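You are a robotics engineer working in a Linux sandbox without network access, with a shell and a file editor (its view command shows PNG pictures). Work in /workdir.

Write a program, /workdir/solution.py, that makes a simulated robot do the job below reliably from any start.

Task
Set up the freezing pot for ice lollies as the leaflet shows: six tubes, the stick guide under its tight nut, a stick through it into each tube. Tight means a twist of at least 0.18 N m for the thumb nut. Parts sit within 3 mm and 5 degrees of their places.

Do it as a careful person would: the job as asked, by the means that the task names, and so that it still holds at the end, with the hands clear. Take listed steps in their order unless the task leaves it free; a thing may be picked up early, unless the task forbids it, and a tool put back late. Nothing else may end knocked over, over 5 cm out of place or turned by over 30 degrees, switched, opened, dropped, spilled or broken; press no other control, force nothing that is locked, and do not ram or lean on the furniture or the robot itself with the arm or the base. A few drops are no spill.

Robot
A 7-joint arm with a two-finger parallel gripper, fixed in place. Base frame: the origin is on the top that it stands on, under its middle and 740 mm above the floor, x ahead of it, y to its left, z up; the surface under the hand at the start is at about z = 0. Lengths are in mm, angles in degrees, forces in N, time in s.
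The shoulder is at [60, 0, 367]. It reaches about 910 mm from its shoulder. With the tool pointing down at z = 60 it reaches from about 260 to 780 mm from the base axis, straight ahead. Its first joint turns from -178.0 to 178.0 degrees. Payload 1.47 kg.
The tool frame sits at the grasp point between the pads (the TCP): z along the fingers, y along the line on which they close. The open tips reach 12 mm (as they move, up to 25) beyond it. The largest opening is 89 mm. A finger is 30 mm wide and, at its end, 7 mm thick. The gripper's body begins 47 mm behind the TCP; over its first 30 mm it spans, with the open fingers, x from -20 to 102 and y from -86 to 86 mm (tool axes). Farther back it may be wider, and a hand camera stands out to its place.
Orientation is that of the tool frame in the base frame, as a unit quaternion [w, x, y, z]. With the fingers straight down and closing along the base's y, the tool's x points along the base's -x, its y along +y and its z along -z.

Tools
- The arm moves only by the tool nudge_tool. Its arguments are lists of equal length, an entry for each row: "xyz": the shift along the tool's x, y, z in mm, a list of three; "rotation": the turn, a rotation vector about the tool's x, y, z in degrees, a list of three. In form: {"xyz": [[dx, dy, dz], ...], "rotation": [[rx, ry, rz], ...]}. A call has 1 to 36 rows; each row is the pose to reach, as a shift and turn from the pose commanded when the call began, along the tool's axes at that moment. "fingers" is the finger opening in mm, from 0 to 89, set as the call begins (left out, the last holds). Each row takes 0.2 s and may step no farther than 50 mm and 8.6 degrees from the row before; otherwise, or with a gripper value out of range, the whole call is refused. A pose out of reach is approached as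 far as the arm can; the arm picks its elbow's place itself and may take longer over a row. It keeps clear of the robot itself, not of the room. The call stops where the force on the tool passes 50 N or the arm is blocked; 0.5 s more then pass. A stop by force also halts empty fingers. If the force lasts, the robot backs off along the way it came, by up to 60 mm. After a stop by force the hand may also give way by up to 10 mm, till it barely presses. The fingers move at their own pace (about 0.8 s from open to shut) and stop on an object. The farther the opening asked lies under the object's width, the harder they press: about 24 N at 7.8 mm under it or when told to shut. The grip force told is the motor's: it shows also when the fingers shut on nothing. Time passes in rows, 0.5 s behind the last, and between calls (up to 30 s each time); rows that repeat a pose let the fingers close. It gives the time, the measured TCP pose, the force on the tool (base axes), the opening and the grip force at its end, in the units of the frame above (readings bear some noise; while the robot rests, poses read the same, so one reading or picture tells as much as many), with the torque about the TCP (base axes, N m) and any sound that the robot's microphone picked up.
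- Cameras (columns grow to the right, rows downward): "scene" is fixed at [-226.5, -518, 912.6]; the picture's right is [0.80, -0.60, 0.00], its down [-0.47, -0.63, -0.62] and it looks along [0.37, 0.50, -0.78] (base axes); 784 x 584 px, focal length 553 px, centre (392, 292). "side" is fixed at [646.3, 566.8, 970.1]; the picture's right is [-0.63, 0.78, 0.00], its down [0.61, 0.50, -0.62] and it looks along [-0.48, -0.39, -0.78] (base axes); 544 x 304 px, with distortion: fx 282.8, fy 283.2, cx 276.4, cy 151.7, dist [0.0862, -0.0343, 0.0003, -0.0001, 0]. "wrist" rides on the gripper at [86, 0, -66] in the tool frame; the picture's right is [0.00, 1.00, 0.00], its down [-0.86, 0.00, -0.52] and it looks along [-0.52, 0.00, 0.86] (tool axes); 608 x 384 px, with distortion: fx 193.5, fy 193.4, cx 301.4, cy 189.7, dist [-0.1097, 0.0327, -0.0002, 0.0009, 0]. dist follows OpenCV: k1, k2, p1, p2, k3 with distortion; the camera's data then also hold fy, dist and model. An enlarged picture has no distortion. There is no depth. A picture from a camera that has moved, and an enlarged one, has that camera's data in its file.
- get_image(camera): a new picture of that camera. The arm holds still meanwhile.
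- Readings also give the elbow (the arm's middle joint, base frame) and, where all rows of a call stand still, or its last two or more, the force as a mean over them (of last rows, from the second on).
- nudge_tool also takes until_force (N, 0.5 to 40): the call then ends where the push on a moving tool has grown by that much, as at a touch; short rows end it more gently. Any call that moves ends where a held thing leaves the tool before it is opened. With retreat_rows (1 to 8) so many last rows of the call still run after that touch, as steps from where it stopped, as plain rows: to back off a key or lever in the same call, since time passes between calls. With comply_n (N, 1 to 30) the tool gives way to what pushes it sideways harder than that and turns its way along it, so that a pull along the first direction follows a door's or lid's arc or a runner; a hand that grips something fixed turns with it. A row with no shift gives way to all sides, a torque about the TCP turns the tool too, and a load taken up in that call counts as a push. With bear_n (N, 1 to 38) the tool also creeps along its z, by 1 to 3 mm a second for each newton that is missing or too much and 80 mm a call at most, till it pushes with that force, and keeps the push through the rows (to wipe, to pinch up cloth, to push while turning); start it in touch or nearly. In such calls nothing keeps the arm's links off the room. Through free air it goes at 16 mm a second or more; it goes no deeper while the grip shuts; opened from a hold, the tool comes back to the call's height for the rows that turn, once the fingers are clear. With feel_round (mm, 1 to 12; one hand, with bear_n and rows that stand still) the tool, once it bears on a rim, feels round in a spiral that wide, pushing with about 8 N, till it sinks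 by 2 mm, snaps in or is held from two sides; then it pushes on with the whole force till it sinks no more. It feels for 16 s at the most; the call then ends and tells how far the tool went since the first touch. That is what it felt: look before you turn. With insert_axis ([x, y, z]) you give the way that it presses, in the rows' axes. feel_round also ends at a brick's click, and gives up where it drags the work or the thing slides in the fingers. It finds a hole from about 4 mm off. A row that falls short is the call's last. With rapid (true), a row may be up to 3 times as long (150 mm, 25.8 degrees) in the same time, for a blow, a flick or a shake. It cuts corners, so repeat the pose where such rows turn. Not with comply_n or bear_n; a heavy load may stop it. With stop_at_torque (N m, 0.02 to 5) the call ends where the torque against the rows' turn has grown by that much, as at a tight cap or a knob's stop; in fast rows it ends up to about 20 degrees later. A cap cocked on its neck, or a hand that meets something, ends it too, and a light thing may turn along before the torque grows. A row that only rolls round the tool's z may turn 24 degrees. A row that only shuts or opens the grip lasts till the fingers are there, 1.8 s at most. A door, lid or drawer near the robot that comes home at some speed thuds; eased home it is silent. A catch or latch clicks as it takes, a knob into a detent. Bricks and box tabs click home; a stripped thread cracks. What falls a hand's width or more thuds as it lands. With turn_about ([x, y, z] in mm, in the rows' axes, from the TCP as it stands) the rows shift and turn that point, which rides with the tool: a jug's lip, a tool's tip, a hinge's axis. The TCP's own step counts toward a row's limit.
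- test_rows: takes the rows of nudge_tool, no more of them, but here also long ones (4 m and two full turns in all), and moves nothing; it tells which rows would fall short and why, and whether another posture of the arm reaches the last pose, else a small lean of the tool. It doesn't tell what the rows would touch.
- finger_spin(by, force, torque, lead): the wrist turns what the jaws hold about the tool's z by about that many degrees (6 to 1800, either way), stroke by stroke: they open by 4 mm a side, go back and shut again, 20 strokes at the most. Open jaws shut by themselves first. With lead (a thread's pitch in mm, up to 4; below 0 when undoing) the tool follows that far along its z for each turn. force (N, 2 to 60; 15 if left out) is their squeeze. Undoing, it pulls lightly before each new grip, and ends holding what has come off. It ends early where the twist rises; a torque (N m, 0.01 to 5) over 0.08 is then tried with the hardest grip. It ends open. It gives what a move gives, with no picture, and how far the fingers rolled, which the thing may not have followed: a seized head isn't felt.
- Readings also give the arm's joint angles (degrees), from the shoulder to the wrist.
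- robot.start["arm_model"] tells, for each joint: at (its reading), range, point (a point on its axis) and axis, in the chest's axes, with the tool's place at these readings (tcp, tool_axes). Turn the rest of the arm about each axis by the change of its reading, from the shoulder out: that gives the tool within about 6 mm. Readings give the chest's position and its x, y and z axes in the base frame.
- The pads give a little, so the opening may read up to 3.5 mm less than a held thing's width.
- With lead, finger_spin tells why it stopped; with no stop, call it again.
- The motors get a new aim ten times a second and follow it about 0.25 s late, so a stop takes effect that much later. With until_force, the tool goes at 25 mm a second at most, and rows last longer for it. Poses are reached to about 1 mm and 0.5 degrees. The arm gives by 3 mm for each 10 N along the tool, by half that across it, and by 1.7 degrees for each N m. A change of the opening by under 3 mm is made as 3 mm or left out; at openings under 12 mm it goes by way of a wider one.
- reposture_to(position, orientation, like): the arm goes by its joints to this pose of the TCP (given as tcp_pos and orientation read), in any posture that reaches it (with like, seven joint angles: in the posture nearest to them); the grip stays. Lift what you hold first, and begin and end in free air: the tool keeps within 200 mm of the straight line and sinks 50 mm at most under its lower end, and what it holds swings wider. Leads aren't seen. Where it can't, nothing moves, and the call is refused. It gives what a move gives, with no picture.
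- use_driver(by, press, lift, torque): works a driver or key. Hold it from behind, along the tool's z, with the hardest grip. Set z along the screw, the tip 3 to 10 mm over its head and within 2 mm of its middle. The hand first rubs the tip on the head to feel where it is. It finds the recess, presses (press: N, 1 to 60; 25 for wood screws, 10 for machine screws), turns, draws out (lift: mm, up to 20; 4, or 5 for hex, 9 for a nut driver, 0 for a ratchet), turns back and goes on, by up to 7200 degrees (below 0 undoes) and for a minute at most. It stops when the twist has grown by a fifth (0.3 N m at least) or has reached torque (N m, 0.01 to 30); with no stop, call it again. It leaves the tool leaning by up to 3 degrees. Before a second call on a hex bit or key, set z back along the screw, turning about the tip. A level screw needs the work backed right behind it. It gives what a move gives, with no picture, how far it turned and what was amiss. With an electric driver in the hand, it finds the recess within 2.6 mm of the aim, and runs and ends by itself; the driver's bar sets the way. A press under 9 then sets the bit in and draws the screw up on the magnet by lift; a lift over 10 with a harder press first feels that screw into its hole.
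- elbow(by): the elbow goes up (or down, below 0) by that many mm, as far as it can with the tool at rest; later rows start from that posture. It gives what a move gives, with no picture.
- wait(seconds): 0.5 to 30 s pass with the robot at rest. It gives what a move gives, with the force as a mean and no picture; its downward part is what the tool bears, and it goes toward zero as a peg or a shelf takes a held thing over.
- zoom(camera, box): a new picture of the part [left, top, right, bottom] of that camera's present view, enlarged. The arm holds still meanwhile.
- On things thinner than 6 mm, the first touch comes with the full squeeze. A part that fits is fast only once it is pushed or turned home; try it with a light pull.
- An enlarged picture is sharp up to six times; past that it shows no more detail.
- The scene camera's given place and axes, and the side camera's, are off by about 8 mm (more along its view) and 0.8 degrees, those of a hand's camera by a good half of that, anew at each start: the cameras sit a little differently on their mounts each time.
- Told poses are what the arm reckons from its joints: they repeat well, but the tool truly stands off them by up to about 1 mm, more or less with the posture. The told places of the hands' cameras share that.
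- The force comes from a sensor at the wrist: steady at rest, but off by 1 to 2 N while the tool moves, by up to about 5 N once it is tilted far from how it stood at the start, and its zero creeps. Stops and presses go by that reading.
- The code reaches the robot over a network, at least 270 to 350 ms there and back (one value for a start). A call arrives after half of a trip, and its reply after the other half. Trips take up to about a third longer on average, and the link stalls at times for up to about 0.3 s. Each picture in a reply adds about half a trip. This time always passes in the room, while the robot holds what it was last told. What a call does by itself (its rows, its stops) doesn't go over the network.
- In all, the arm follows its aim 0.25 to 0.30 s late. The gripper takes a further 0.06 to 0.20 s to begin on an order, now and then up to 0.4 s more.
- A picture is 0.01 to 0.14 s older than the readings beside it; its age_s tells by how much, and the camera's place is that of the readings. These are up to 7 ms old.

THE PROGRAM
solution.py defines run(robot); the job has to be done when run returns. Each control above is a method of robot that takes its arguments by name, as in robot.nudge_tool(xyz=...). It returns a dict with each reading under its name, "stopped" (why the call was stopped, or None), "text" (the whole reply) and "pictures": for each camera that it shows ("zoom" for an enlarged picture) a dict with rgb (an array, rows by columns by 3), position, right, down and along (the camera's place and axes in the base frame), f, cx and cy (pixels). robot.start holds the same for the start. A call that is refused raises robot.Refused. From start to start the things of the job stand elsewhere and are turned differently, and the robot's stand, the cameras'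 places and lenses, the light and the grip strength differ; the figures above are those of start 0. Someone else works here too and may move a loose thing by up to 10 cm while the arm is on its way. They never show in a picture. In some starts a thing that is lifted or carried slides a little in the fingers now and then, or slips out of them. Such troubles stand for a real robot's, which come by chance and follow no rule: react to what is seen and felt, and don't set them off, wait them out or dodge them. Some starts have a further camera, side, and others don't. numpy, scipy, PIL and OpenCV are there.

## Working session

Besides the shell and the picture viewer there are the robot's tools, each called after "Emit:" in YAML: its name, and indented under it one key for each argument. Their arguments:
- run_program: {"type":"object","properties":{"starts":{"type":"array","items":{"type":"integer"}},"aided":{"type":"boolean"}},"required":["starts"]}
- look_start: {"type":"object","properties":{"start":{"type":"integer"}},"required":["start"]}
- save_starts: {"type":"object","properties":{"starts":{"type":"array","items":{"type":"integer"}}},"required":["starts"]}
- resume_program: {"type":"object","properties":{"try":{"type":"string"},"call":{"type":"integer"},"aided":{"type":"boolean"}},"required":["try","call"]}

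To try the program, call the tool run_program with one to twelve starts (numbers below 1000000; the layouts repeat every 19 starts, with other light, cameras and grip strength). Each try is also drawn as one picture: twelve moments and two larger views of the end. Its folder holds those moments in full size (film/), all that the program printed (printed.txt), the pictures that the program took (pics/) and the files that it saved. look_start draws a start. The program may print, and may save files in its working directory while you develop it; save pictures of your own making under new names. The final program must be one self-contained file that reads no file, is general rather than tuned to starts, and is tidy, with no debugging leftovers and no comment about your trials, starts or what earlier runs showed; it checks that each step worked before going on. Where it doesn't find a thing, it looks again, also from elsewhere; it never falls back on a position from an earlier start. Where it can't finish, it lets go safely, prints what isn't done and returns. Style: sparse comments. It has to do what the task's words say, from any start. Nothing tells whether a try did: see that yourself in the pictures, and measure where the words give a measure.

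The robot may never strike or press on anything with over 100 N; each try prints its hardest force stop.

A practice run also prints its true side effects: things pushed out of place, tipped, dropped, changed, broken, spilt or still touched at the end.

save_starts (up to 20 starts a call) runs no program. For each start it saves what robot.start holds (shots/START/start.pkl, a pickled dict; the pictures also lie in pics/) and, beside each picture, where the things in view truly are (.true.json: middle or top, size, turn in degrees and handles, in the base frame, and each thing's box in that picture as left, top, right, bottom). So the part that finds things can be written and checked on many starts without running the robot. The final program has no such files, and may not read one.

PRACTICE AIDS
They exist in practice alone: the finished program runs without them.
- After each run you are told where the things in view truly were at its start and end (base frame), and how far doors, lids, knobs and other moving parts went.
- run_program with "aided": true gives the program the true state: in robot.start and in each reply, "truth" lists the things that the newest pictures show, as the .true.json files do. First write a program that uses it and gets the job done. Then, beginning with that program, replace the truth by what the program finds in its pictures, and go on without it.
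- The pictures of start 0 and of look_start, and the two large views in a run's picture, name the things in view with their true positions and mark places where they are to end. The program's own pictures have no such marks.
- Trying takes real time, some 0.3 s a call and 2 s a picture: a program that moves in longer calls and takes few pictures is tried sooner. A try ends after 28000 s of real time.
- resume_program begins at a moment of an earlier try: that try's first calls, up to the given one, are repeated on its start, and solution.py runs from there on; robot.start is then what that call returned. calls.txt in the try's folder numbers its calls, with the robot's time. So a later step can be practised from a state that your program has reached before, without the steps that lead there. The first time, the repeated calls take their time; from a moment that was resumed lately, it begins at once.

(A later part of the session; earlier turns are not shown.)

View /tmp/m0.png

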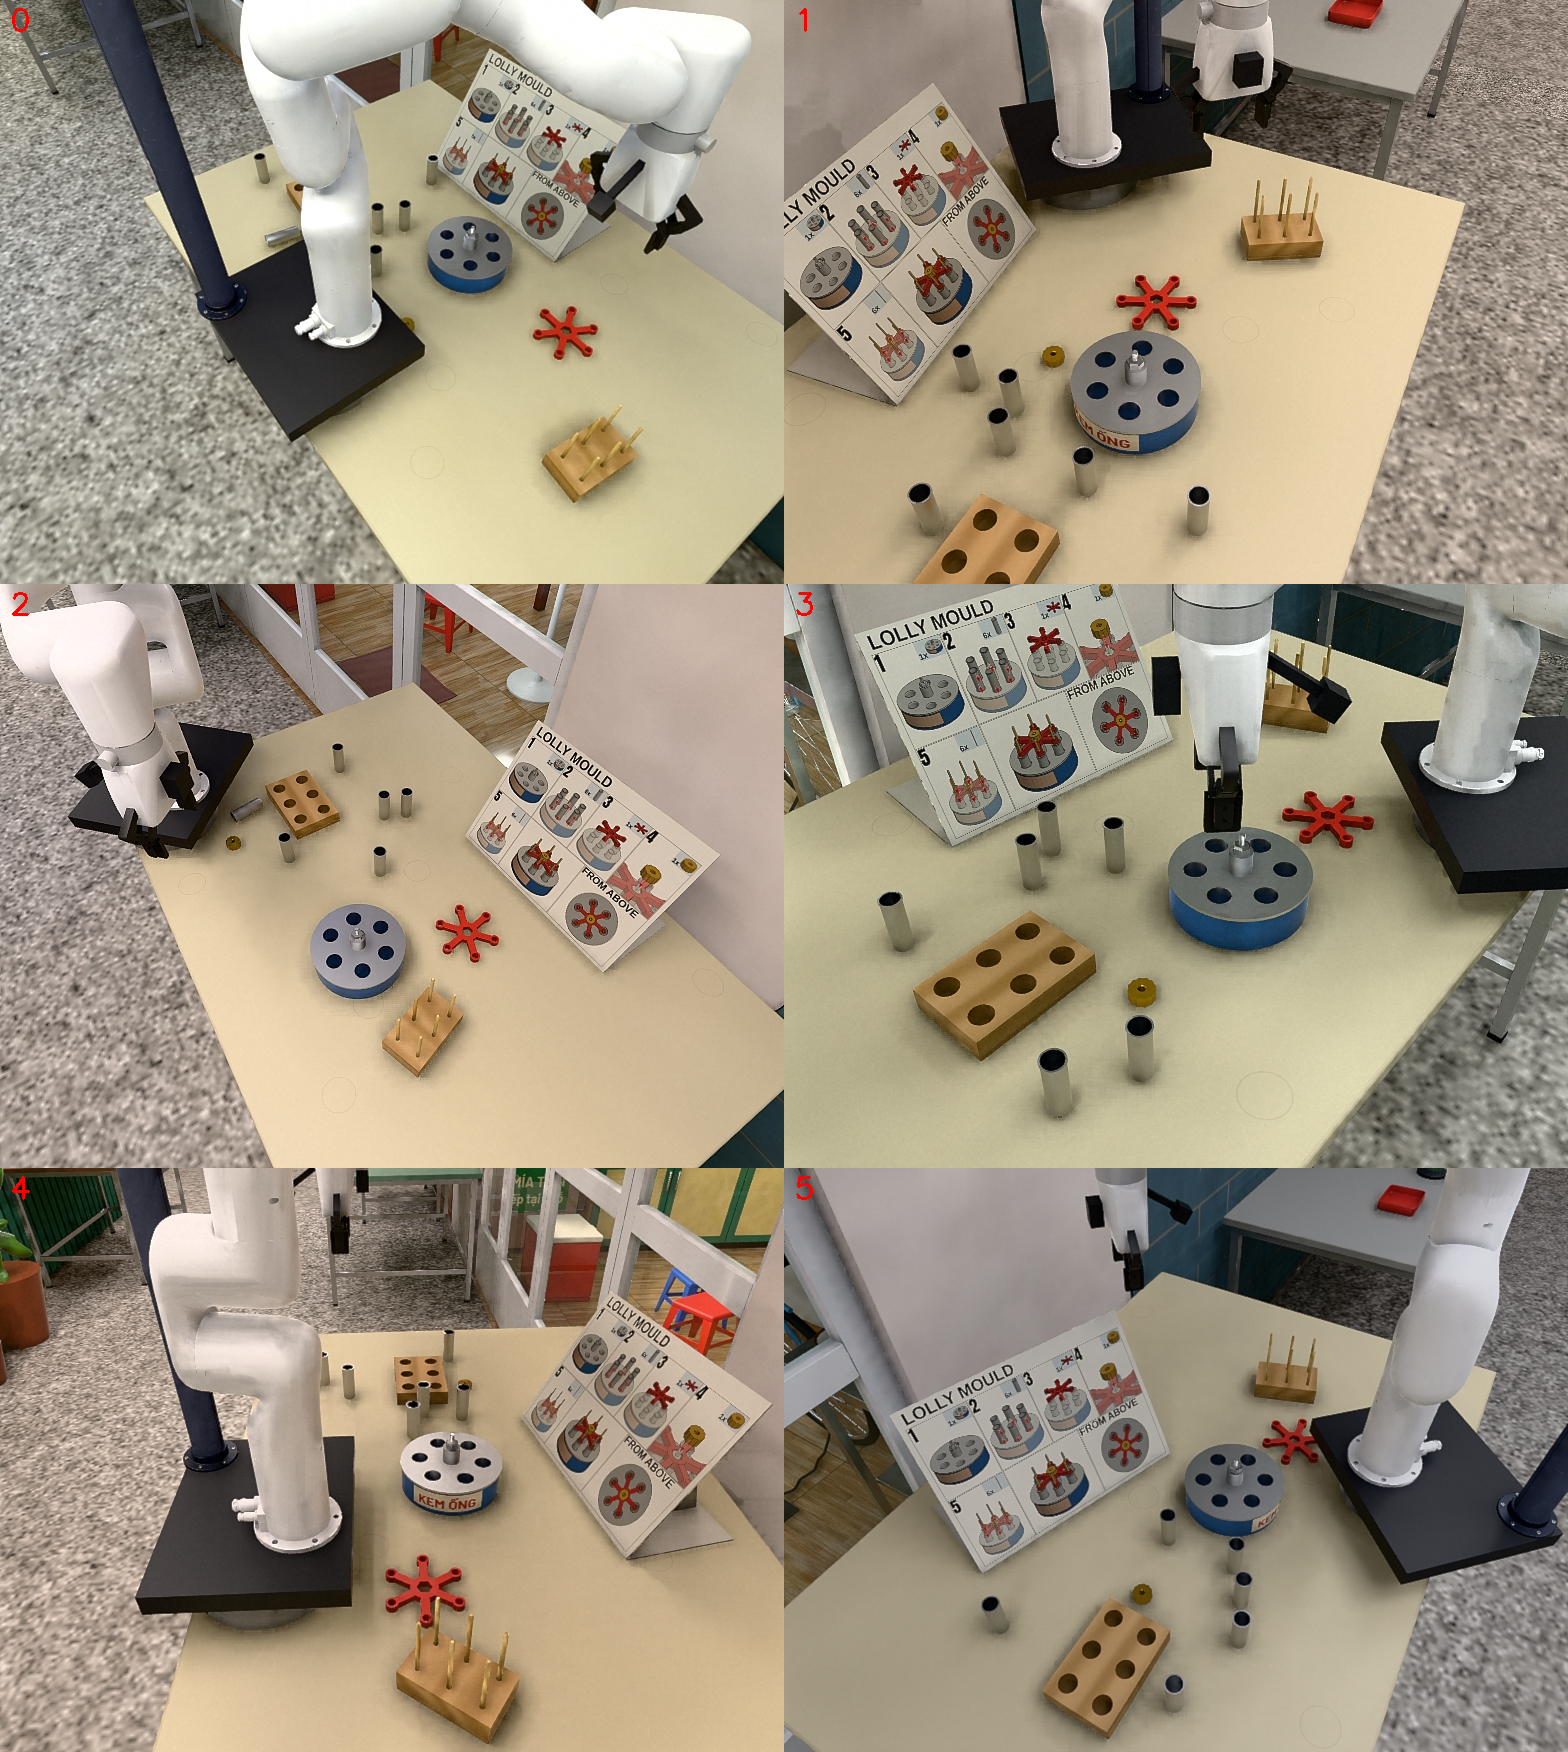

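View /tmp/m1.png

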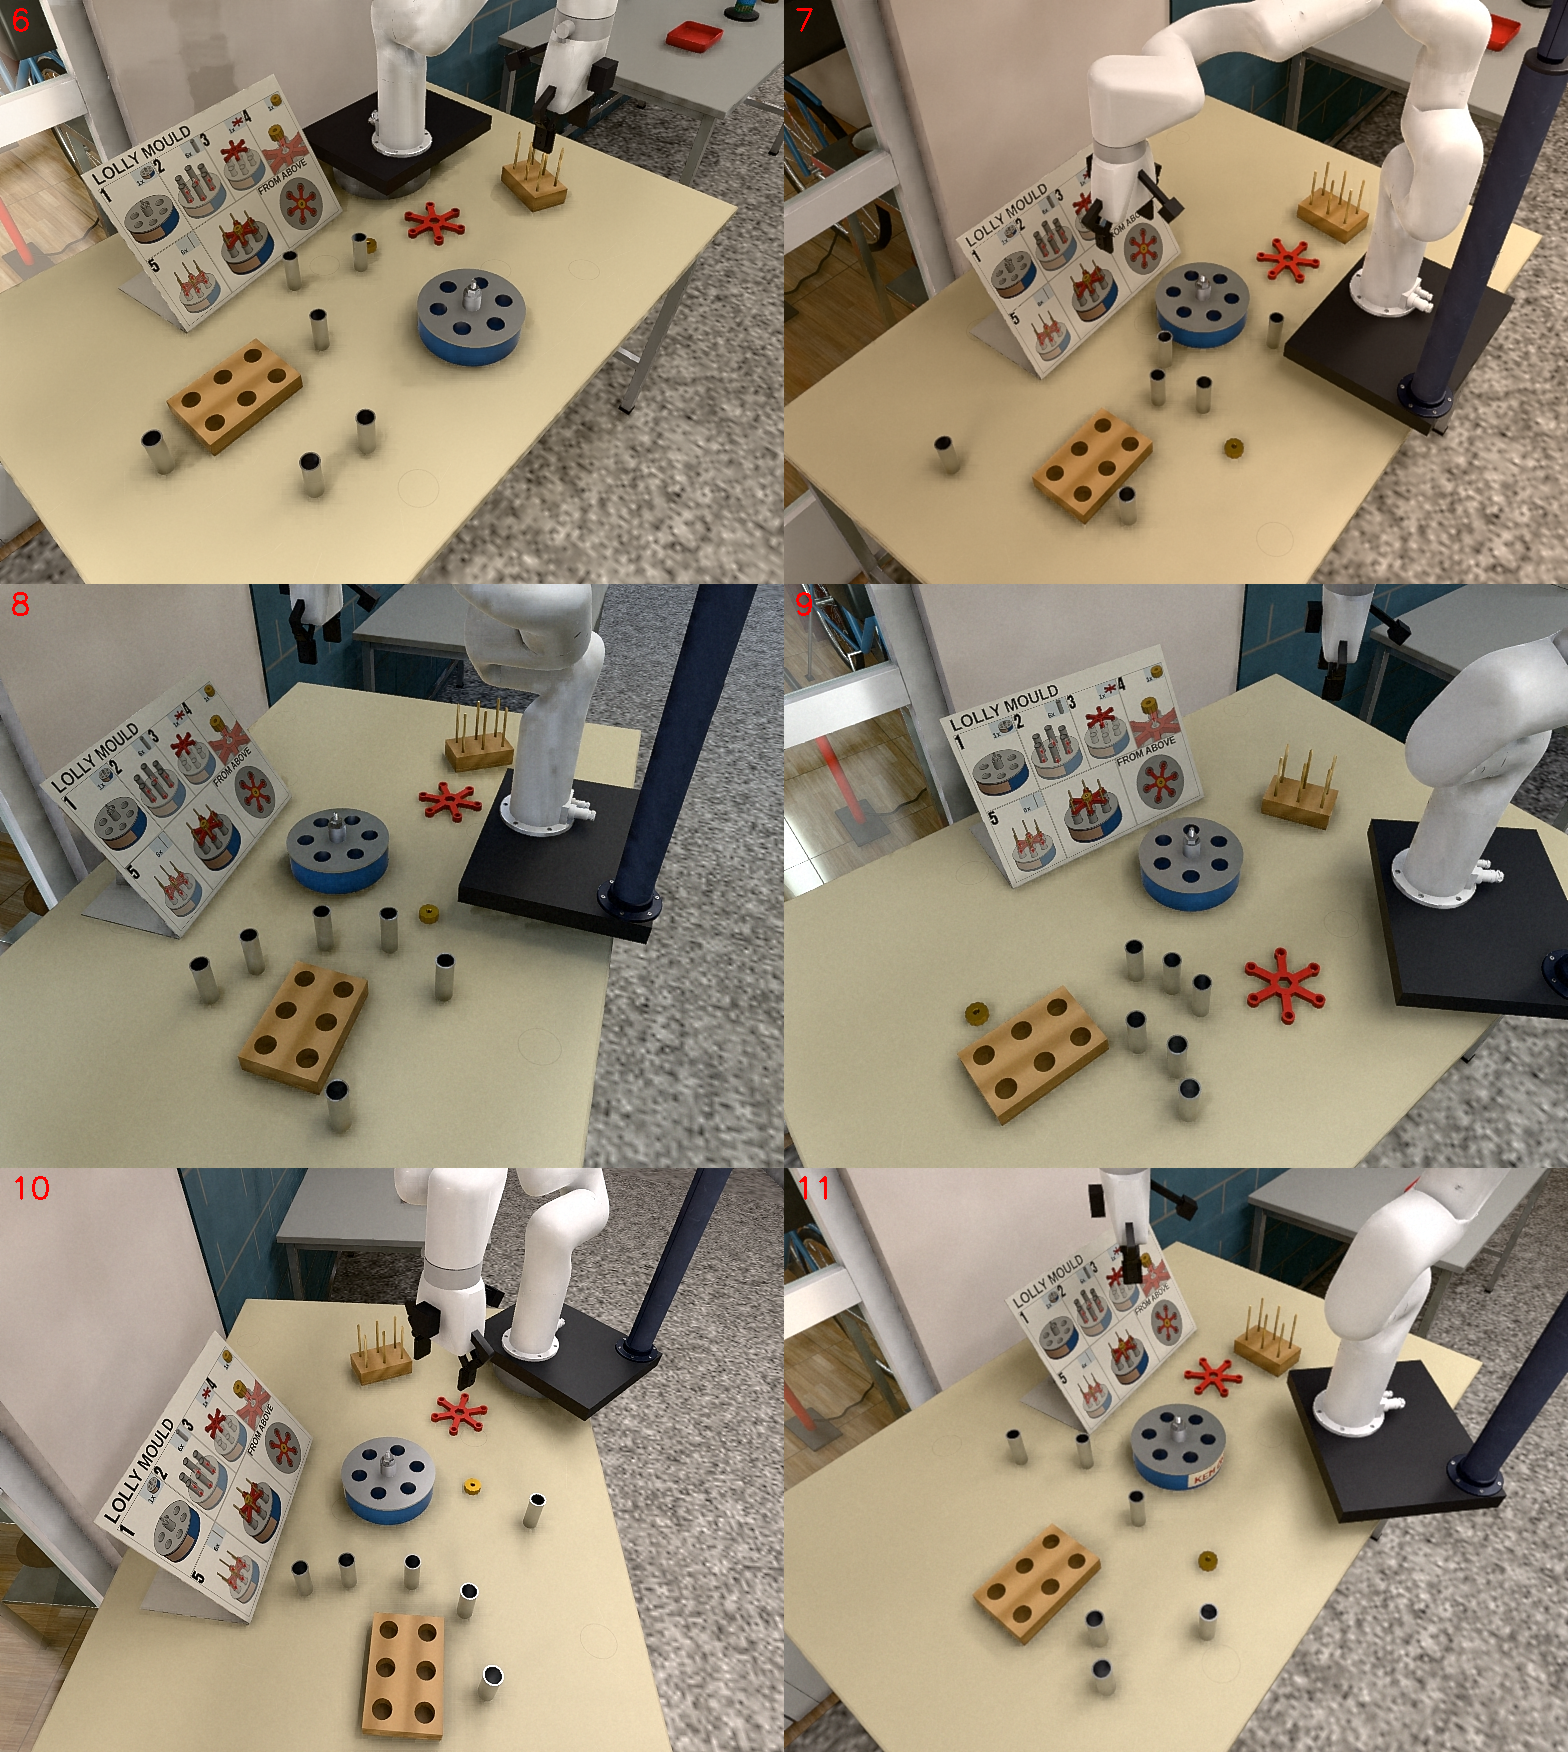

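View /tmp/m2.png

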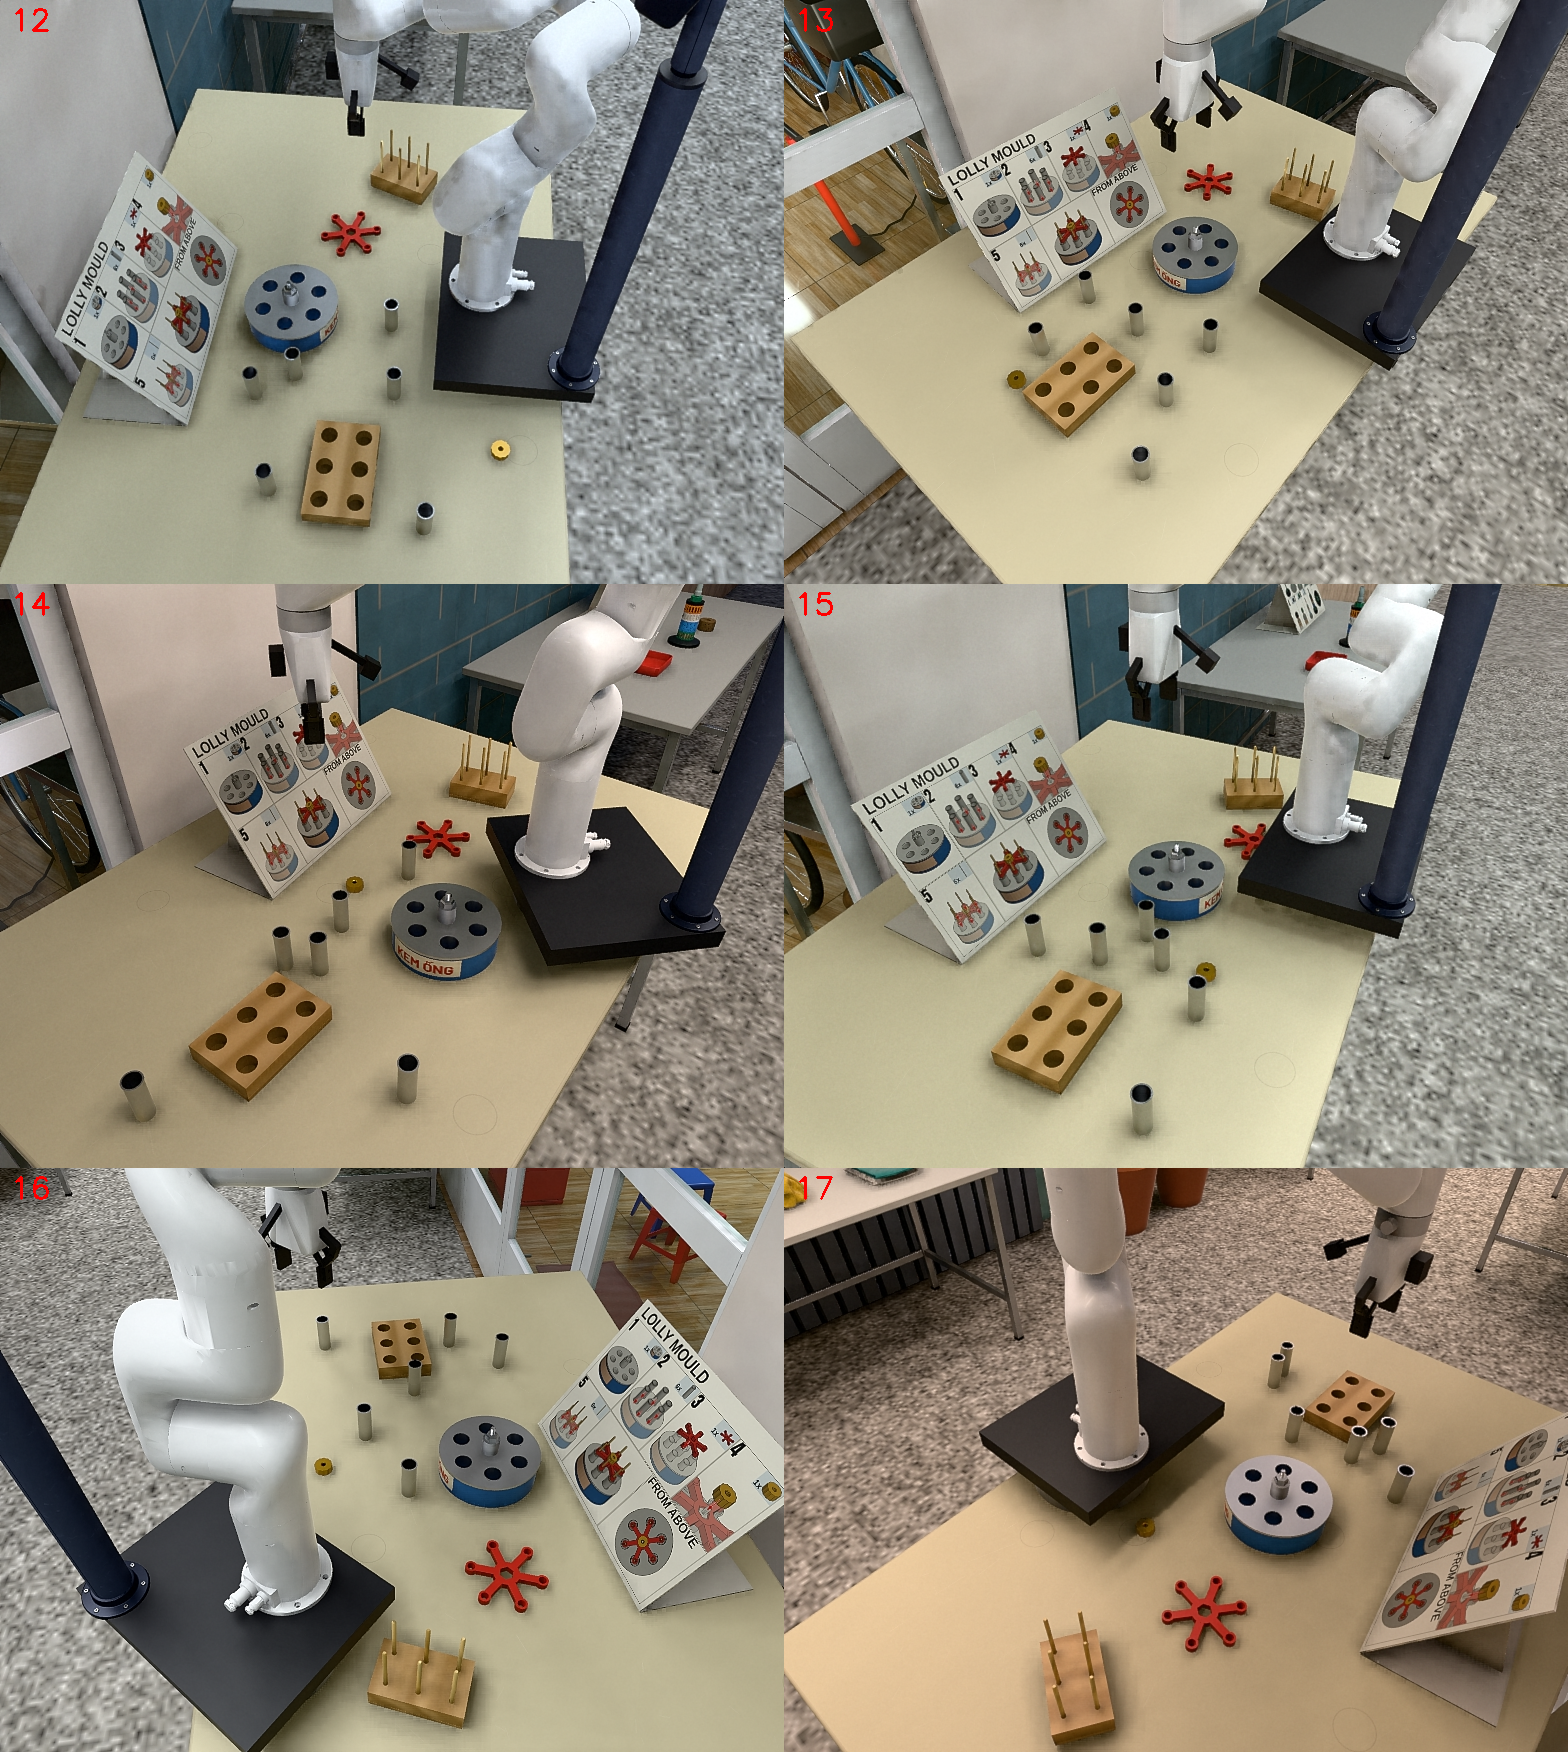

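```bash
cd /workdir; cat > base.py <<'E'
import numpy as np, cv2, pickle
from scipy.spatial.transform import Rotation as Rot

def down(yaw):
    return Rot.from_euler('z', yaw, degrees=True).as_matrix() @ np.diag([-1., 1., -1.])

def qmat(q):
    return Rot.from_quat([q[1], q[2], q[3], q[0]]).as_matrix()

class Arm:
    def __init__(s, robot):
        s.r = robot
        s.last = robot.start
        s.p = np.array(s.last['tcp_pos'], float)
        s.R = qmat(s.last['orientation'])
    def sync(s):
        s.p = np.array(s.last['tcp_pos'], float)
        s.R = qmat(s.last['orientation'])
    def go(s, p, R=None, step=45, rstep=8, hold=0, **kw):
        p = np.array(p, float); R = s.R if R is None else R
        d = s.R.T @ (p - s.p); rv = Rot.from_matrix(s.R.T @ R).as_rotvec(degrees=True)
        n = max(1, int(np.ceil(max(np.linalg.norm(d) / step, np.linalg.norm(rv) / rstep))))
        fr = [(i + 1) / n for i in range(n)] + [1] * hold
        s.last = s.r.nudge_tool(xyz=[(d * f).tolist() for f in fr], rotation=[(rv * f).tolist() for f in fr], **kw)
        s.p, s.R = p, R
        print('go', p.round(1), '->', s.last['tcp_pos'], s.last['orientation'], s.last['contact_force'], s.last['opening'], s.last['stopped'], list(s.last.get('pictures', {})))
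        if s.last['stopped']: s.sync()
        return s.last
E
cat base.py > solution.py; cat >> solution.py <<'E'

def proj(c, P):
    d = np.array(P, float) - c['position']
    x, y = d @ c['right'] / (d @ c['along']), d @ c['down'] / (d @ c['along'])
    if 'dist' in c:
        k = c['dist']; r2 = x*x + y*y; g = 1 + k[0]*r2 + k[1]*r2*r2
        x, y = x*g, y*g
    return np.array([c['cx'] + c['f']*x, c['cy'] + c['f']*y])

def run(robot):
    a = Arm(robot)
    print(robot.start['truth'])
    out = []
    def zoom(cam, c, P, w, h):
        u = proj(c, P)
        r = robot.zoom(camera=cam, box=[int(u[0]-w/2), int(u[1]-h/2), int(u[0]+w/2), int(u[1]+h/2)])
        print({k: (v.shape if k == 'rgb' else v) for k, v in r['pictures']['zoom'].items()}, r['time_s'])
        print(r.get('truth'))
        return r
    r = robot.zoom(camera='scene', box=[60, 0, 400, 260]); print(r['text'], r.keys())
    r = robot.zoom(camera='scene', box=[395, 230, 525, 360]); 
    r = robot.zoom(camera='scene', box=[490, 190, 600, 280]); 
    r = robot.zoom(camera='scene', box=[320, 370, 400, 430]); 
    pot = np.array([384, 139, 0.])
    r = a.go(pot + [0, 0, 200], down(0)); print(r['text'])
    c = robot.get_image(camera='wrist')['pictures']['wrist']
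    zoom('wrist', c, pot + [0, 0, 70], 240, 200)
    zoom('wrist', c, pot + [0, 0, 100], 100, 64)
    a.go(pot + [86, 0, 150], down(0))
    c = robot.get_image(camera='wrist')['pictures']['wrist']
    zoom('wrist', c, pot + [0, 0, 100], 100, 64)
    zoom('wrist', c, pot + [0, 0, 70], 300, 200)
    a.go(pot + [0, 0, 250], down(0))
    nut = np.array([513, 289, 0.])
    a.go(nut + [0, 0, 150], down(0))
    a.go(nut + [0, 0, 70], down(0))
    c = robot.get_image(camera='wrist')['pictures']['wrist']
    zoom('wrist', c, nut + [0, 0, 10], 100, 64)
    a.go(nut + [0, 0, 250], down(0))
    g = np.array([233, -26, 0.])
    a.go(g + [86, 0, 250], down(0))
    a.go(g + [86, 0, 130], down(0))
    c = robot.get_image(camera='wrist')['pictures']['wrist']
    zoom('wrist', c, g + [0, 0, 10], 220, 180)
    a.go(g + [86, 0, 250], down(0))
    g = np.array([226, -336, 0.])
    a.go(g + [0, 0, 250], down(-50))
    c = robot.get_image(camera='wrist')['pictures']['wrist']
    zoom('wrist', c, g + [0, 0, 80], 220, 180)
    a.go(g + [0, 0, 250], down(-50), fingers=0, hold=4)
    c = robot.get_image(camera='wrist')['pictures']['wrist']
    print(robot.test_rows(xyz=[[0,0,100],[-700,0,100]], rotation=[[0,0,0],[0,0,0]]))
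E
```

```text
(no output)
```

Emit:
run_program:
  starts: [3]
  aided: true

```text
start 3: the program crashed; ended at 5 s after 7 calls; force stops 0; side effects: none; picture: runs/002_start3/film.png
truly, at the start (base frame, mm): freezing pot middle [384.0, 139.0, 56.0], turned -4.0 degrees; lolly tube middle [650.0, 86.0, 38.0], turned 12.0 degrees; lolly tube middle [629.0, 15.0, 38.0], turned 67.0 degrees; lolly tube middle [600.0, 429.0, 38.0], turned -120.0 degrees; lolly tube middle [799.0, 188.0, 38.0], turned -125.0 degrees; lolly tube middle [540.0, 59.0, 38.0], turned -155.0 degrees; lolly tube middle [517.0, 394.0, 38.0], turned 32.0 degrees; stick guide middle [233.0, -26.0, 6.0], turned -135.0 degrees; bamboo stick middle [193.0, -299.0, 68.0], turned -112.0 degrees; bamboo stick middle [177.0, -340.0, 68.0], turned -112.0 degrees; bamboo stick middle [235.0, -316.0, 68.0], turned -112.0 degrees; bamboo stick middle [218.0, -357.0, 68.0], turned -112.0 degrees; bamboo stick middle [276.0, -333.0, 68.0], turned -112.0 degrees; bamboo stick middle [260.0, -374.0, 68.0], turned -112.0 degrees; thumb nut middle [513.0, 289.0, 7.0], turned -96.0 degrees; tube block middle [665.0, 269.0, 16.0], turned -135.0 degrees
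truly, at the end (base frame, mm): freezing pot middle [384.0, 139.0, 56.0], turned -4.0 degrees; lolly tube middle [650.0, 86.0, 38.0], turned 12.0 degrees; lolly tube middle [629.0, 15.0, 38.0], turned 67.0 degrees; lolly tube middle [600.0, 429.0, 38.0], turned -120.0 degrees; lolly tube middle [799.0, 188.0, 38.0], turned -125.0 degrees; lolly tube middle [540.0, 59.0, 38.0], turned -155.0 degrees; lolly tube middle [517.0, 394.0, 38.0], turned 32.0 degrees; stick guide middle [233.0, -26.0, 6.0], turned -135.0 degrees; bamboo stick middle [193.0, -299.0, 68.0], turned -112.0 degrees; bamboo stick middle [177.0, -340.0, 68.0], turned -112.0 degrees; bamboo stick middle [235.0, -316.0, 68.0], turned -112.0 degrees; bamboo stick middle [218.0, -357.0, 68.0], turned -112.0 degrees; thumb nut middle [513.0, 289.0, 7.0], turned -96.0 degrees; tube block middle [665.0, 269.0, 16.0], turned -135.0 degrees
31.0, 116.0, 12.0], 'yaw': -135.0, 'tilt': 0, 'foot_top_z': [0.0, 12.0]}, {'name': 'bamboo stick', 'centre': [193.0, -299.0, 68.0], 'size': [6.0, 6.0, 120.0], 'yaw': -112.0, 'tilt': 0, 'foot_top_z': [8.0, 128.0]}, {'name': 'bamboo stick', 'centre': [177.0, -340.0, 68.0], 'size': [6.0, 6.0, 120.0], 'yaw': -112.0, 'tilt': 0, 'foot_top_z': [8.0, 128.0]}, {'name': 'bamboo stick', 'centre': [235.0, -316.0, 68.0], 'size': [6.0, 6.0, 120.0], 'yaw': -112.0, 'tilt': 0, 'foot_top_z': [8.0, 128.0]}, {'name': 'bamboo stick', 'centre': [218.0, -357.0, 68.0], 'size': [6.0, 6.0, 120.0], 'yaw': -112.0, 'tilt': 0, 'foot_top_z': [8.0, 128.0]}, {'name': 'bamboo stick', 'centre': [276.0, -333.0, 68.0], 'size': [6.0, 6.0, 120.0], 'yaw': -112.0, 'tilt': 0, 'foot_top_z': [8.0, 128.0]}, {'name': 'bamboo stick', 'centre': [260.0, -374.0, 68.0], 'size': [6.0, 6.0, 120.0], 'yaw': -112.0, 'tilt': 0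, 'foot_top_z': [8.0, 128.0]}, {'name': 'thumb nut', 'centre': [513.0, 289.0, 7.0], 'size': [33.0, 33.0, 14.0], 'yaw': -96.0, 'tilt': 0, 'foot_top_z': [0.0, 14.0]}, {'name': 'tube block', 'centre': [665.0, 269.0, 16.0], 'size': [170.0, 112.0, 32.0], 'yaw': -135.0, 'tilt': 0, 'foot_top_z': [0.0, 32.0]}]
2.25 times; it has an f, cx and cy of its own dict_keys(['stopped', 'text', '2.25 times; it has an f, cx and cy of its own', 'truth', 'pictures'])
go [384. 139. 200.] -> [384.1, 138.0, 200.0] [0.0, 0.0, 1.0, 0.001] [0.0, -0.1, -0.1] 88.9 None []
time_s: 3.8
tcp_pos: [384.1, 138.0, 200.0]
orientation: [0.0, 0.0, 1.0, 0.001]
contact_force: [0.0, -0.1, -0.1]
wrist_torque: [0.01, 0.0, 0.0]
opening: 88.9
gripper_force: 0.1
joint angles: [20.8, -10.1, 2.3, 151.2, 0.8, 38.8, -157.6]
elbow: [59.9, 2.2, 665.1]
joints allow a turn about the tool's z of: [360.0, -20.0]
chest position: [-0.1, 0.0, 367.1]
chest axes: [[1.0, 0.0, 0.0], [0.0, 1.0, 0.0], [0.0, 0.0, 1.0]]
Traceback (most recent call last):
  File "solution.py", line 55, in run
    zoom('wrist', c, pot + [0, 0, 70], 240, 200)
    ~~~~^^^^^^^^^^^^^^^^^^^^^^^^^^^^^^^^^^^^^^^^
  File "solution.py", line 45, in zoom
    print({k: (v.shape if k == 'rgb' else v) for k, v in r['pictures']['zoom'].items()}, r['time_s'])
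                                                                                         ~^^^^^^^^^^
KeyError: 'time_s'
```

```bash
cd /workdir; sed -i "s/, r\['time_s'\])/)/; /print(r.get('truth'))/d; /print(robot.start\['truth'\])/d" solution.py; ls runs/* runs/*/pics; cat runs/*/calls.txt
```

```text
runs/002_start3:
calls.txt
film
film.png
pics
printed.txt
solution.py

runs/002_start3/pics:
000_scene.json
000_scene.png
000_side.json
000_side.png
000_wrist.json
000_wrist.png
001_zoom.json
001_zoom.png
002_zoom.json
002_zoom.png
003_zoom.json
003_zoom.png
004_zoom.json
004_zoom.png
006_wrist.json
006_wrist.png
007_zoom.json
007_zoom.png
1 0.2 s zoom
2 0.7 s zoom
3 1.2 s zoom
4 1.7 s zoom
5 3.8 s nudge_tool
6 4.1 s get_image
7 4.6 s zoom
```

Emit:
run_program:
  starts: [3]
  aided: true

```text
start 3: the program crashed; ended at 8 s after 12 calls; force stops 0; side effects: none; picture: runs/003_start3/film.png
truly, at the start (base frame, mm): freezing pot middle [384.0, 139.0, 56.0], turned -4.0 degrees; lolly tube middle [650.0, 86.0, 38.0], turned 12.0 degrees; lolly tube middle [629.0, 15.0, 38.0], turned 67.0 degrees; lolly tube middle [600.0, 429.0, 38.0], turned -120.0 degrees; lolly tube middle [799.0, 188.0, 38.0], turned -125.0 degrees; lolly tube middle [540.0, 59.0, 38.0], turned -155.0 degrees; lolly tube middle [517.0, 394.0, 38.0], turned 32.0 degrees; stick guide middle [233.0, -26.0, 6.0], turned -135.0 degrees; bamboo stick middle [193.0, -299.0, 68.0], turned -112.0 degrees; bamboo stick middle [177.0, -340.0, 68.0], turned -112.0 degrees; bamboo stick middle [235.0, -316.0, 68.0], turned -112.0 degrees; bamboo stick middle [218.0, -357.0, 68.0], turned -112.0 degrees; bamboo stick middle [276.0, -333.0, 68.0], turned -112.0 degrees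; bamboo stick middle [260.0, -374.0, 68.0], turned -112.0 degrees; thumb nut middle [513.0, 289.0, 7.0], turned -96.0 degrees; tube block middle [665.0, 269.0, 16.0], turned -135.0 degrees
truly, at the end (base frame, mm): freezing pot middle [384.0, 139.0, 56.0], turned -4.0 degrees; lolly tube middle [650.0, 86.0, 38.0], turned 12.0 degrees; lolly tube middle [629.0, 15.0, 38.0], turned 67.0 degrees; lolly tube middle [600.0, 429.0, 38.0], turned -120.0 degrees; lolly tube middle [799.0, 188.0, 38.0], turned -125.0 degrees; lolly tube middle [540.0, 59.0, 38.0], turned -155.0 degrees; lolly tube middle [517.0, 394.0, 38.0], turned 32.0 degrees; stick guide middle [233.0, -26.0, 6.0], turned -135.0 degrees; bamboo stick middle [193.0, -299.0, 68.0], turned -112.0 degrees; bamboo stick middle [177.0, -340.0, 68.0], turned -112.0 degrees; bamboo stick middle [235.0, -316.0, 68.0], turned -112.0 degrees; bamboo stick middle [218.0, -357.0, 68.0], turned -112.0 degrees; bamboo stick middle [276.0, -333.0, 68.0], turned -112.0 degrees; bamboo stick middle [260.0, -374.0, 68.0], turned -112.0 degrees; thumb nut middle [513.0, 289.0, 7.0], turned -96.0 degrees; tube block middle [665.0, 269.0, 16.0], turned -135.0 degrees
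2.25 times; it has an f, cx and cy of its own dict_keys(['stopped', 'text', '2.25 times; it has an f, cx and cy of its own', 'truth', 'pictures'])
go [384. 139. 200.] -> [384.1, 138.0, 200.0] [0.0, 0.0, 1.0, 0.001] [0.0, -0.1, -0.1] 88.9 None []
time_s: 3.8
tcp_pos: [384.1, 138.0, 200.0]
orientation: [0.0, 0.0, 1.0, 0.001]
contact_force: [0.0, -0.1, -0.1]
wrist_torque: [0.01, 0.0, 0.0]
opening: 88.9
gripper_force: 0.1
joint angles: [20.8, -10.1, 2.3, 151.2, 0.8, 38.8, -157.6]
elbow: [59.9, 2.2, 665.1]
joints allow a turn about the tool's z of: [360.0, -20.0]
chest position: [-0.1, 0.0, 367.1]
chest axes: [[1.0, 0.0, 0.0], [0.0, 1.0, 0.0], [0.0, 0.0, 1.0]]
{'position': array([297.6, 140.1, 267. ]), 'right': array([-1.e-03,  1.e+00, -1.e-04]), 'down': array([8.574e-01, 8.000e-04, 5.145e-01]), 'along': array([ 5.145e-01,  4.000e-04, -8.574e-01]), 'f': 345.9, 'cx': 307.4, 'cy': 241.2, 'age_s': 0.095, 'rgb': (384, 608, 3)}
{'position': array([297.7, 140.1, 267. ]), 'right': array([-9.e-04,  1.e+00,  0.e+00]), 'down': array([8.574e-01, 7.000e-04, 5.145e-01]), 'along': array([ 5.145e-01,  4.000e-04, -8.574e-01]), 'f': 1146.8, 'cx': 312.7, 'cy': 268.5, 'age_s': 0.094, 'rgb': (384, 608, 3)}
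go [470. 139. 150.] -> [469.8, 139.0, 149.4] [-0.001, 0.0, 1.0, 0.0] [0.2, 0.0, 0.0] 88.9 None []
{'position': array([383.3, 140.4, 216.9]), 'right': array([-2.e-04,  1.e+00, -3.e-04]), 'down': array([8.575e-01, 3.000e-04, 5.145e-01]), 'along': array([ 5.145e-01, -1.000e-04, -8.575e-01]), 'f': 1030.6, 'cx': 324.2, 'cy': 816.4, 'age_s': 0.09, 'rgb': (384, 608, 3)}
Traceback (most recent call last):
  File "solution.py", line 58, in run
    zoom('wrist', c, pot + [0, 0, 70], 300, 200)
    ~~~~^^^^^^^^^^^^^^^^^^^^^^^^^^^^^^^^^^^^^^^^
  File "solution.py", line 43, in zoom
    r = robot.zoom(camera=cam, box=[int(u[0]-w/2), int(u[1]-h/2), int(u[0]+w/2), int(u[1]+h/2)])
Refused: -21 is not a number from 0 to 384
```

```bash
cd /workdir; python3 - <<'E'
s=open('solution.py').read()
s=s.replace("box=[int(u[0]-w/2), int(u[1]-h/2), int(u[0]+w/2), int(u[1]+h/2)]","box=[max(0,int(u[0]-w/2)), max(0,int(u[1]-h/2)), min(608,int(u[0]+w/2)), min(384,int(u[1]+h/2))]")
open('solution.py','w').write(s)
E
cat > mont.py <<'E'
import sys,cv2,numpy as np
def mont(files,out,cols=2,w=None):
    ims=[cv2.imread(f) if isinstance(f,str) else f for f in files]
    H=max(i.shape[0] for i in ims);W=max(i.shape[1] for i in ims)
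    rows=(len(ims)+cols-1)//cols
    M=np.zeros((rows*H,cols*W,3),np.uint8)
    for k,(i,f) in enumerate(zip(ims,files)):
        y,x=k//cols*H,k%cols*W
        M[y:y+i.shape[0],x:x+i.shape[1]]=i
        if isinstance(f,str): cv2.putText(M,f.split('/')[-1][:-4],(x+5,y+18),0,.55,(255,0,255),2)
    if w: M=cv2.resize(M,None,fx=w/M.shape[1],fy=w/M.shape[1],interpolation=cv2.INTER_AREA)
    cv2.imwrite(out,M)
if __name__=='__main__':
    mont(sys.argv[3:],sys.argv[1],int(sys.argv[2]))
E
```

```text
(no output)
```

Emit:
run_program:
  starts: [3]

```text
start 3: the program ran to its end; ended at 30 s after 29 calls; force stops 0; side effects: none; picture: runs/004_start3/film.png
truly, at the start (base frame, mm): freezing pot middle [384.0, 139.0, 56.0], turned -4.0 degrees; lolly tube middle [650.0, 86.0, 38.0], turned 12.0 degrees; lolly tube middle [629.0, 15.0, 38.0], turned 67.0 degrees; lolly tube middle [600.0, 429.0, 38.0], turned -120.0 degrees; lolly tube middle [799.0, 188.0, 38.0], turned -125.0 degrees; lolly tube middle [540.0, 59.0, 38.0], turned -155.0 degrees; lolly tube middle [517.0, 394.0, 38.0], turned 32.0 degrees; stick guide middle [233.0, -26.0, 6.0], turned -135.0 degrees; bamboo stick middle [193.0, -299.0, 68.0], turned -112.0 degrees; bamboo stick middle [177.0, -340.0, 68.0], turned -112.0 degrees; bamboo stick middle [235.0, -316.0, 68.0], turned -112.0 degrees; bamboo stick middle [218.0, -357.0, 68.0], turned -112.0 degrees; bamboo stick middle [276.0, -333.0, 68.0], turned -112.0 degrees; bamboo stick middle [260.0, -374.0, 68.0], turned -112.0 degrees; thumb nut middle [513.0, 289.0, 7.0], turned -96.0 degrees; tube block middle [665.0, 269.0, 16.0], turned -135.0 degrees
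truly, at the end (base frame, mm): freezing pot middle [384.0, 139.0, 56.0], turned -4.0 degrees; lolly tube middle [650.0, 86.0, 38.0], turned 12.0 degrees; lolly tube middle [629.0, 15.0, 38.0], turned 67.0 degrees; lolly tube middle [600.0, 429.0, 38.0], turned -120.0 degrees; lolly tube middle [799.0, 188.0, 38.0], turned -125.0 degrees; lolly tube middle [540.0, 59.0, 38.0], turned -155.0 degrees; lolly tube middle [517.0, 394.0, 38.0], turned 32.0 degrees; stick guide middle [233.0, -26.0, 6.0], turned -135.0 degrees; bamboo stick middle [193.0, -299.0, 68.0], turned -112.0 degrees; bamboo stick middle [177.0, -340.0, 68.0], turned -112.0 degrees; bamboo stick middle [235.0, -316.0, 68.0], turned -112.0 degrees; bamboo stick middle [218.0, -357.0, 68.0], turned -112.0 degrees; bamboo stick middle [276.0, -333.0, 68.0], turned -112.0 degrees; bamboo stick middle [260.0, -374.0, 68.0], turned -112.0 degrees; thumb nut middle [513.0, 289.0, 7.0], turned -96.0 degrees; stick block middle [226.0, -336.0, 19.0], turned -112.0 degrees
n': array([8.575e-01, 3.000e-04, 5.145e-01]), 'along': array([ 5.145e-01, -1.000e-04, -8.575e-01]), 'f': 1030.6, 'cx': 324.2, 'cy': 816.4, 'age_s': 0.09, 'rgb': (384, 608, 3)}
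{'position': array([383.3, 140.4, 216.9]), 'right': array([-1.e-04,  1.e+00, -2.e-04]), 'down': array([8.575e-01, 2.000e-04, 5.145e-01]), 'along': array([ 5.145e-01, -1.000e-04, -8.575e-01]), 'f': 356.7, 'cx': 309.8, 'cy': 395.2, 'age_s': 0.1, 'rgb': (384, 608, 3)}
go [384. 139. 250.] -> [383.4, 138.9, 250.2] [0.002, 0.0, 1.0, 0.0] [0.0, -0.1, 0.1] 88.9 None []
go [513. 289. 150.] -> [512.7, 288.9, 149.7] [-0.001, 0.0, 1.0, -0.001] [0.0, 0.0, 0.0] 88.9 None []
go [513. 289.  70.] -> [513.0, 289.0, 70.4] [-0.001, 0.0, 1.0, 0.0] [0.1, 0.0, -0.2] 88.9 None []
{'position': array([426.7, 290.3, 137.3]), 'right': array([-5.e-04,  1.e+00, -1.e-04]), 'down': array([8.574e-01, 5.000e-04, 5.145e-01]), 'along': array([ 5.145e-01,  2.000e-04, -8.574e-01]), 'f': 1146.8, 'cx': 318.6, 'cy': 129.8, 'age_s': 0.085, 'rgb': (384, 608, 3)}
go [513. 289. 250.] -> [513.1, 288.7, 251.4] [0.001, 0.0, 1.0, 0.0] [0.0, 0.1, 0.1] 88.9 None []
go [319. -26. 250.] -> [318.5, -26.0, 250.1] [0.0, 0.0, 1.0, 0.001] [0.1, 0.0, 0.1] 88.9 None []
go [319. -26. 130.] -> [319.4, -26.0, 130.3] [-0.002, 0.0, 1.0, 0.0] [-0.1, 0.2, 0.4] 88.9 None []
{'position': array([233.1, -24.5, 197.2]), 'right': array([-6.e-04,  1.e+00, -2.e-04]), 'down': array([8.577e-01, 6.000e-04, 5.142e-01]), 'along': array([ 5.142e-01,  1.000e-04, -8.577e-01]), 'f': 398.8, 'cx': 310.3, 'cy': 430.8, 'age_s': 0.102, 'rgb': (384, 608, 3)}
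go [319. -26. 250.] -> [319.1, -26.2, 250.9] [0.002, 0.0, 1.0, 0.0] [-0.1, -0.2, 0.4] 88.9 None []
go [ 226. -336.  250.] -> [225.5, -337.0, 250.4] [0.0, 0.421, 0.907, 0.0] [0.3, 0.5, -0.1] 88.9 None []
{'position': array([ 171. , -269.9,  317.2]), 'right': array([ 0.7633,  0.646 , -0.0018]), 'down': array([ 0.5545, -0.6537,  0.515 ]), 'along': array([ 0.3315, -0.394 , -0.8572]), 'f': 385.8, 'cx': 305.3, 'cy': 276.9, 'age_s': 0.106, 'rgb': (384, 608, 3)}
go [ 226. -336.  250.] -> [225.7, -336.6, 250.2] [0.0, 0.421, 0.907, 0.0] [0.1, 0.0, 0.2] 0.0 None []
{'stopped': None, 'text': 'would fall short: row 2 (row 2: joint 7 at its end (1 is at the shoulder); short by 348.0 mm and 0.0 degrees; no clear posture reaches the last pose from here)', 'would fall short': 'row 2 (row 2: joint 7 at its end (1 is at the shoulder); short by 348.0 mm and 0.0 degrees; no clear posture reaches the last pose from here)', 'pictures': {}}
```

```bash
cd /workdir; ls runs/004_start3/pics/*.png; P=runs/004_start3/pics; python3 mont.py /tmp/a.png 2 $P/00[1-4]_zoom.png; python3 mont.py /tmp/b.png 3 $P/00[6-9]*.png $P/0[12]*.png
```

```text
runs/004_start3/pics/000_scene.png
runs/004_start3/pics/000_side.png
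runs/004_start3/pics/000_wrist.png
runs/004_start3/pics/001_zoom.png
runs/004_start3/pics/002_zoom.png
runs/004_start3/pics/003_zoom.png
runs/004_start3/pics/004_zoom.png
runs/004_start3/pics/006_wrist.png
runs/004_start3/pics/007_zoom.png
runs/004_start3/pics/008_zoom.png
runs/004_start3/pics/011_wrist.png
runs/004_start3/pics/012_zoom.png
runs/004_start3/pics/013_zoom.png
runs/004_start3/pics/018_wrist.png
runs/004_start3/pics/019_zoom.png
runs/004_start3/pics/024_wrist.png
runs/004_start3/pics/025_zoom.png
runs/004_start3/pics/029_wrist.png
runs/004_start3/pics/030_zoom.png
runs/004_start3/pics/032_wrist.png
```

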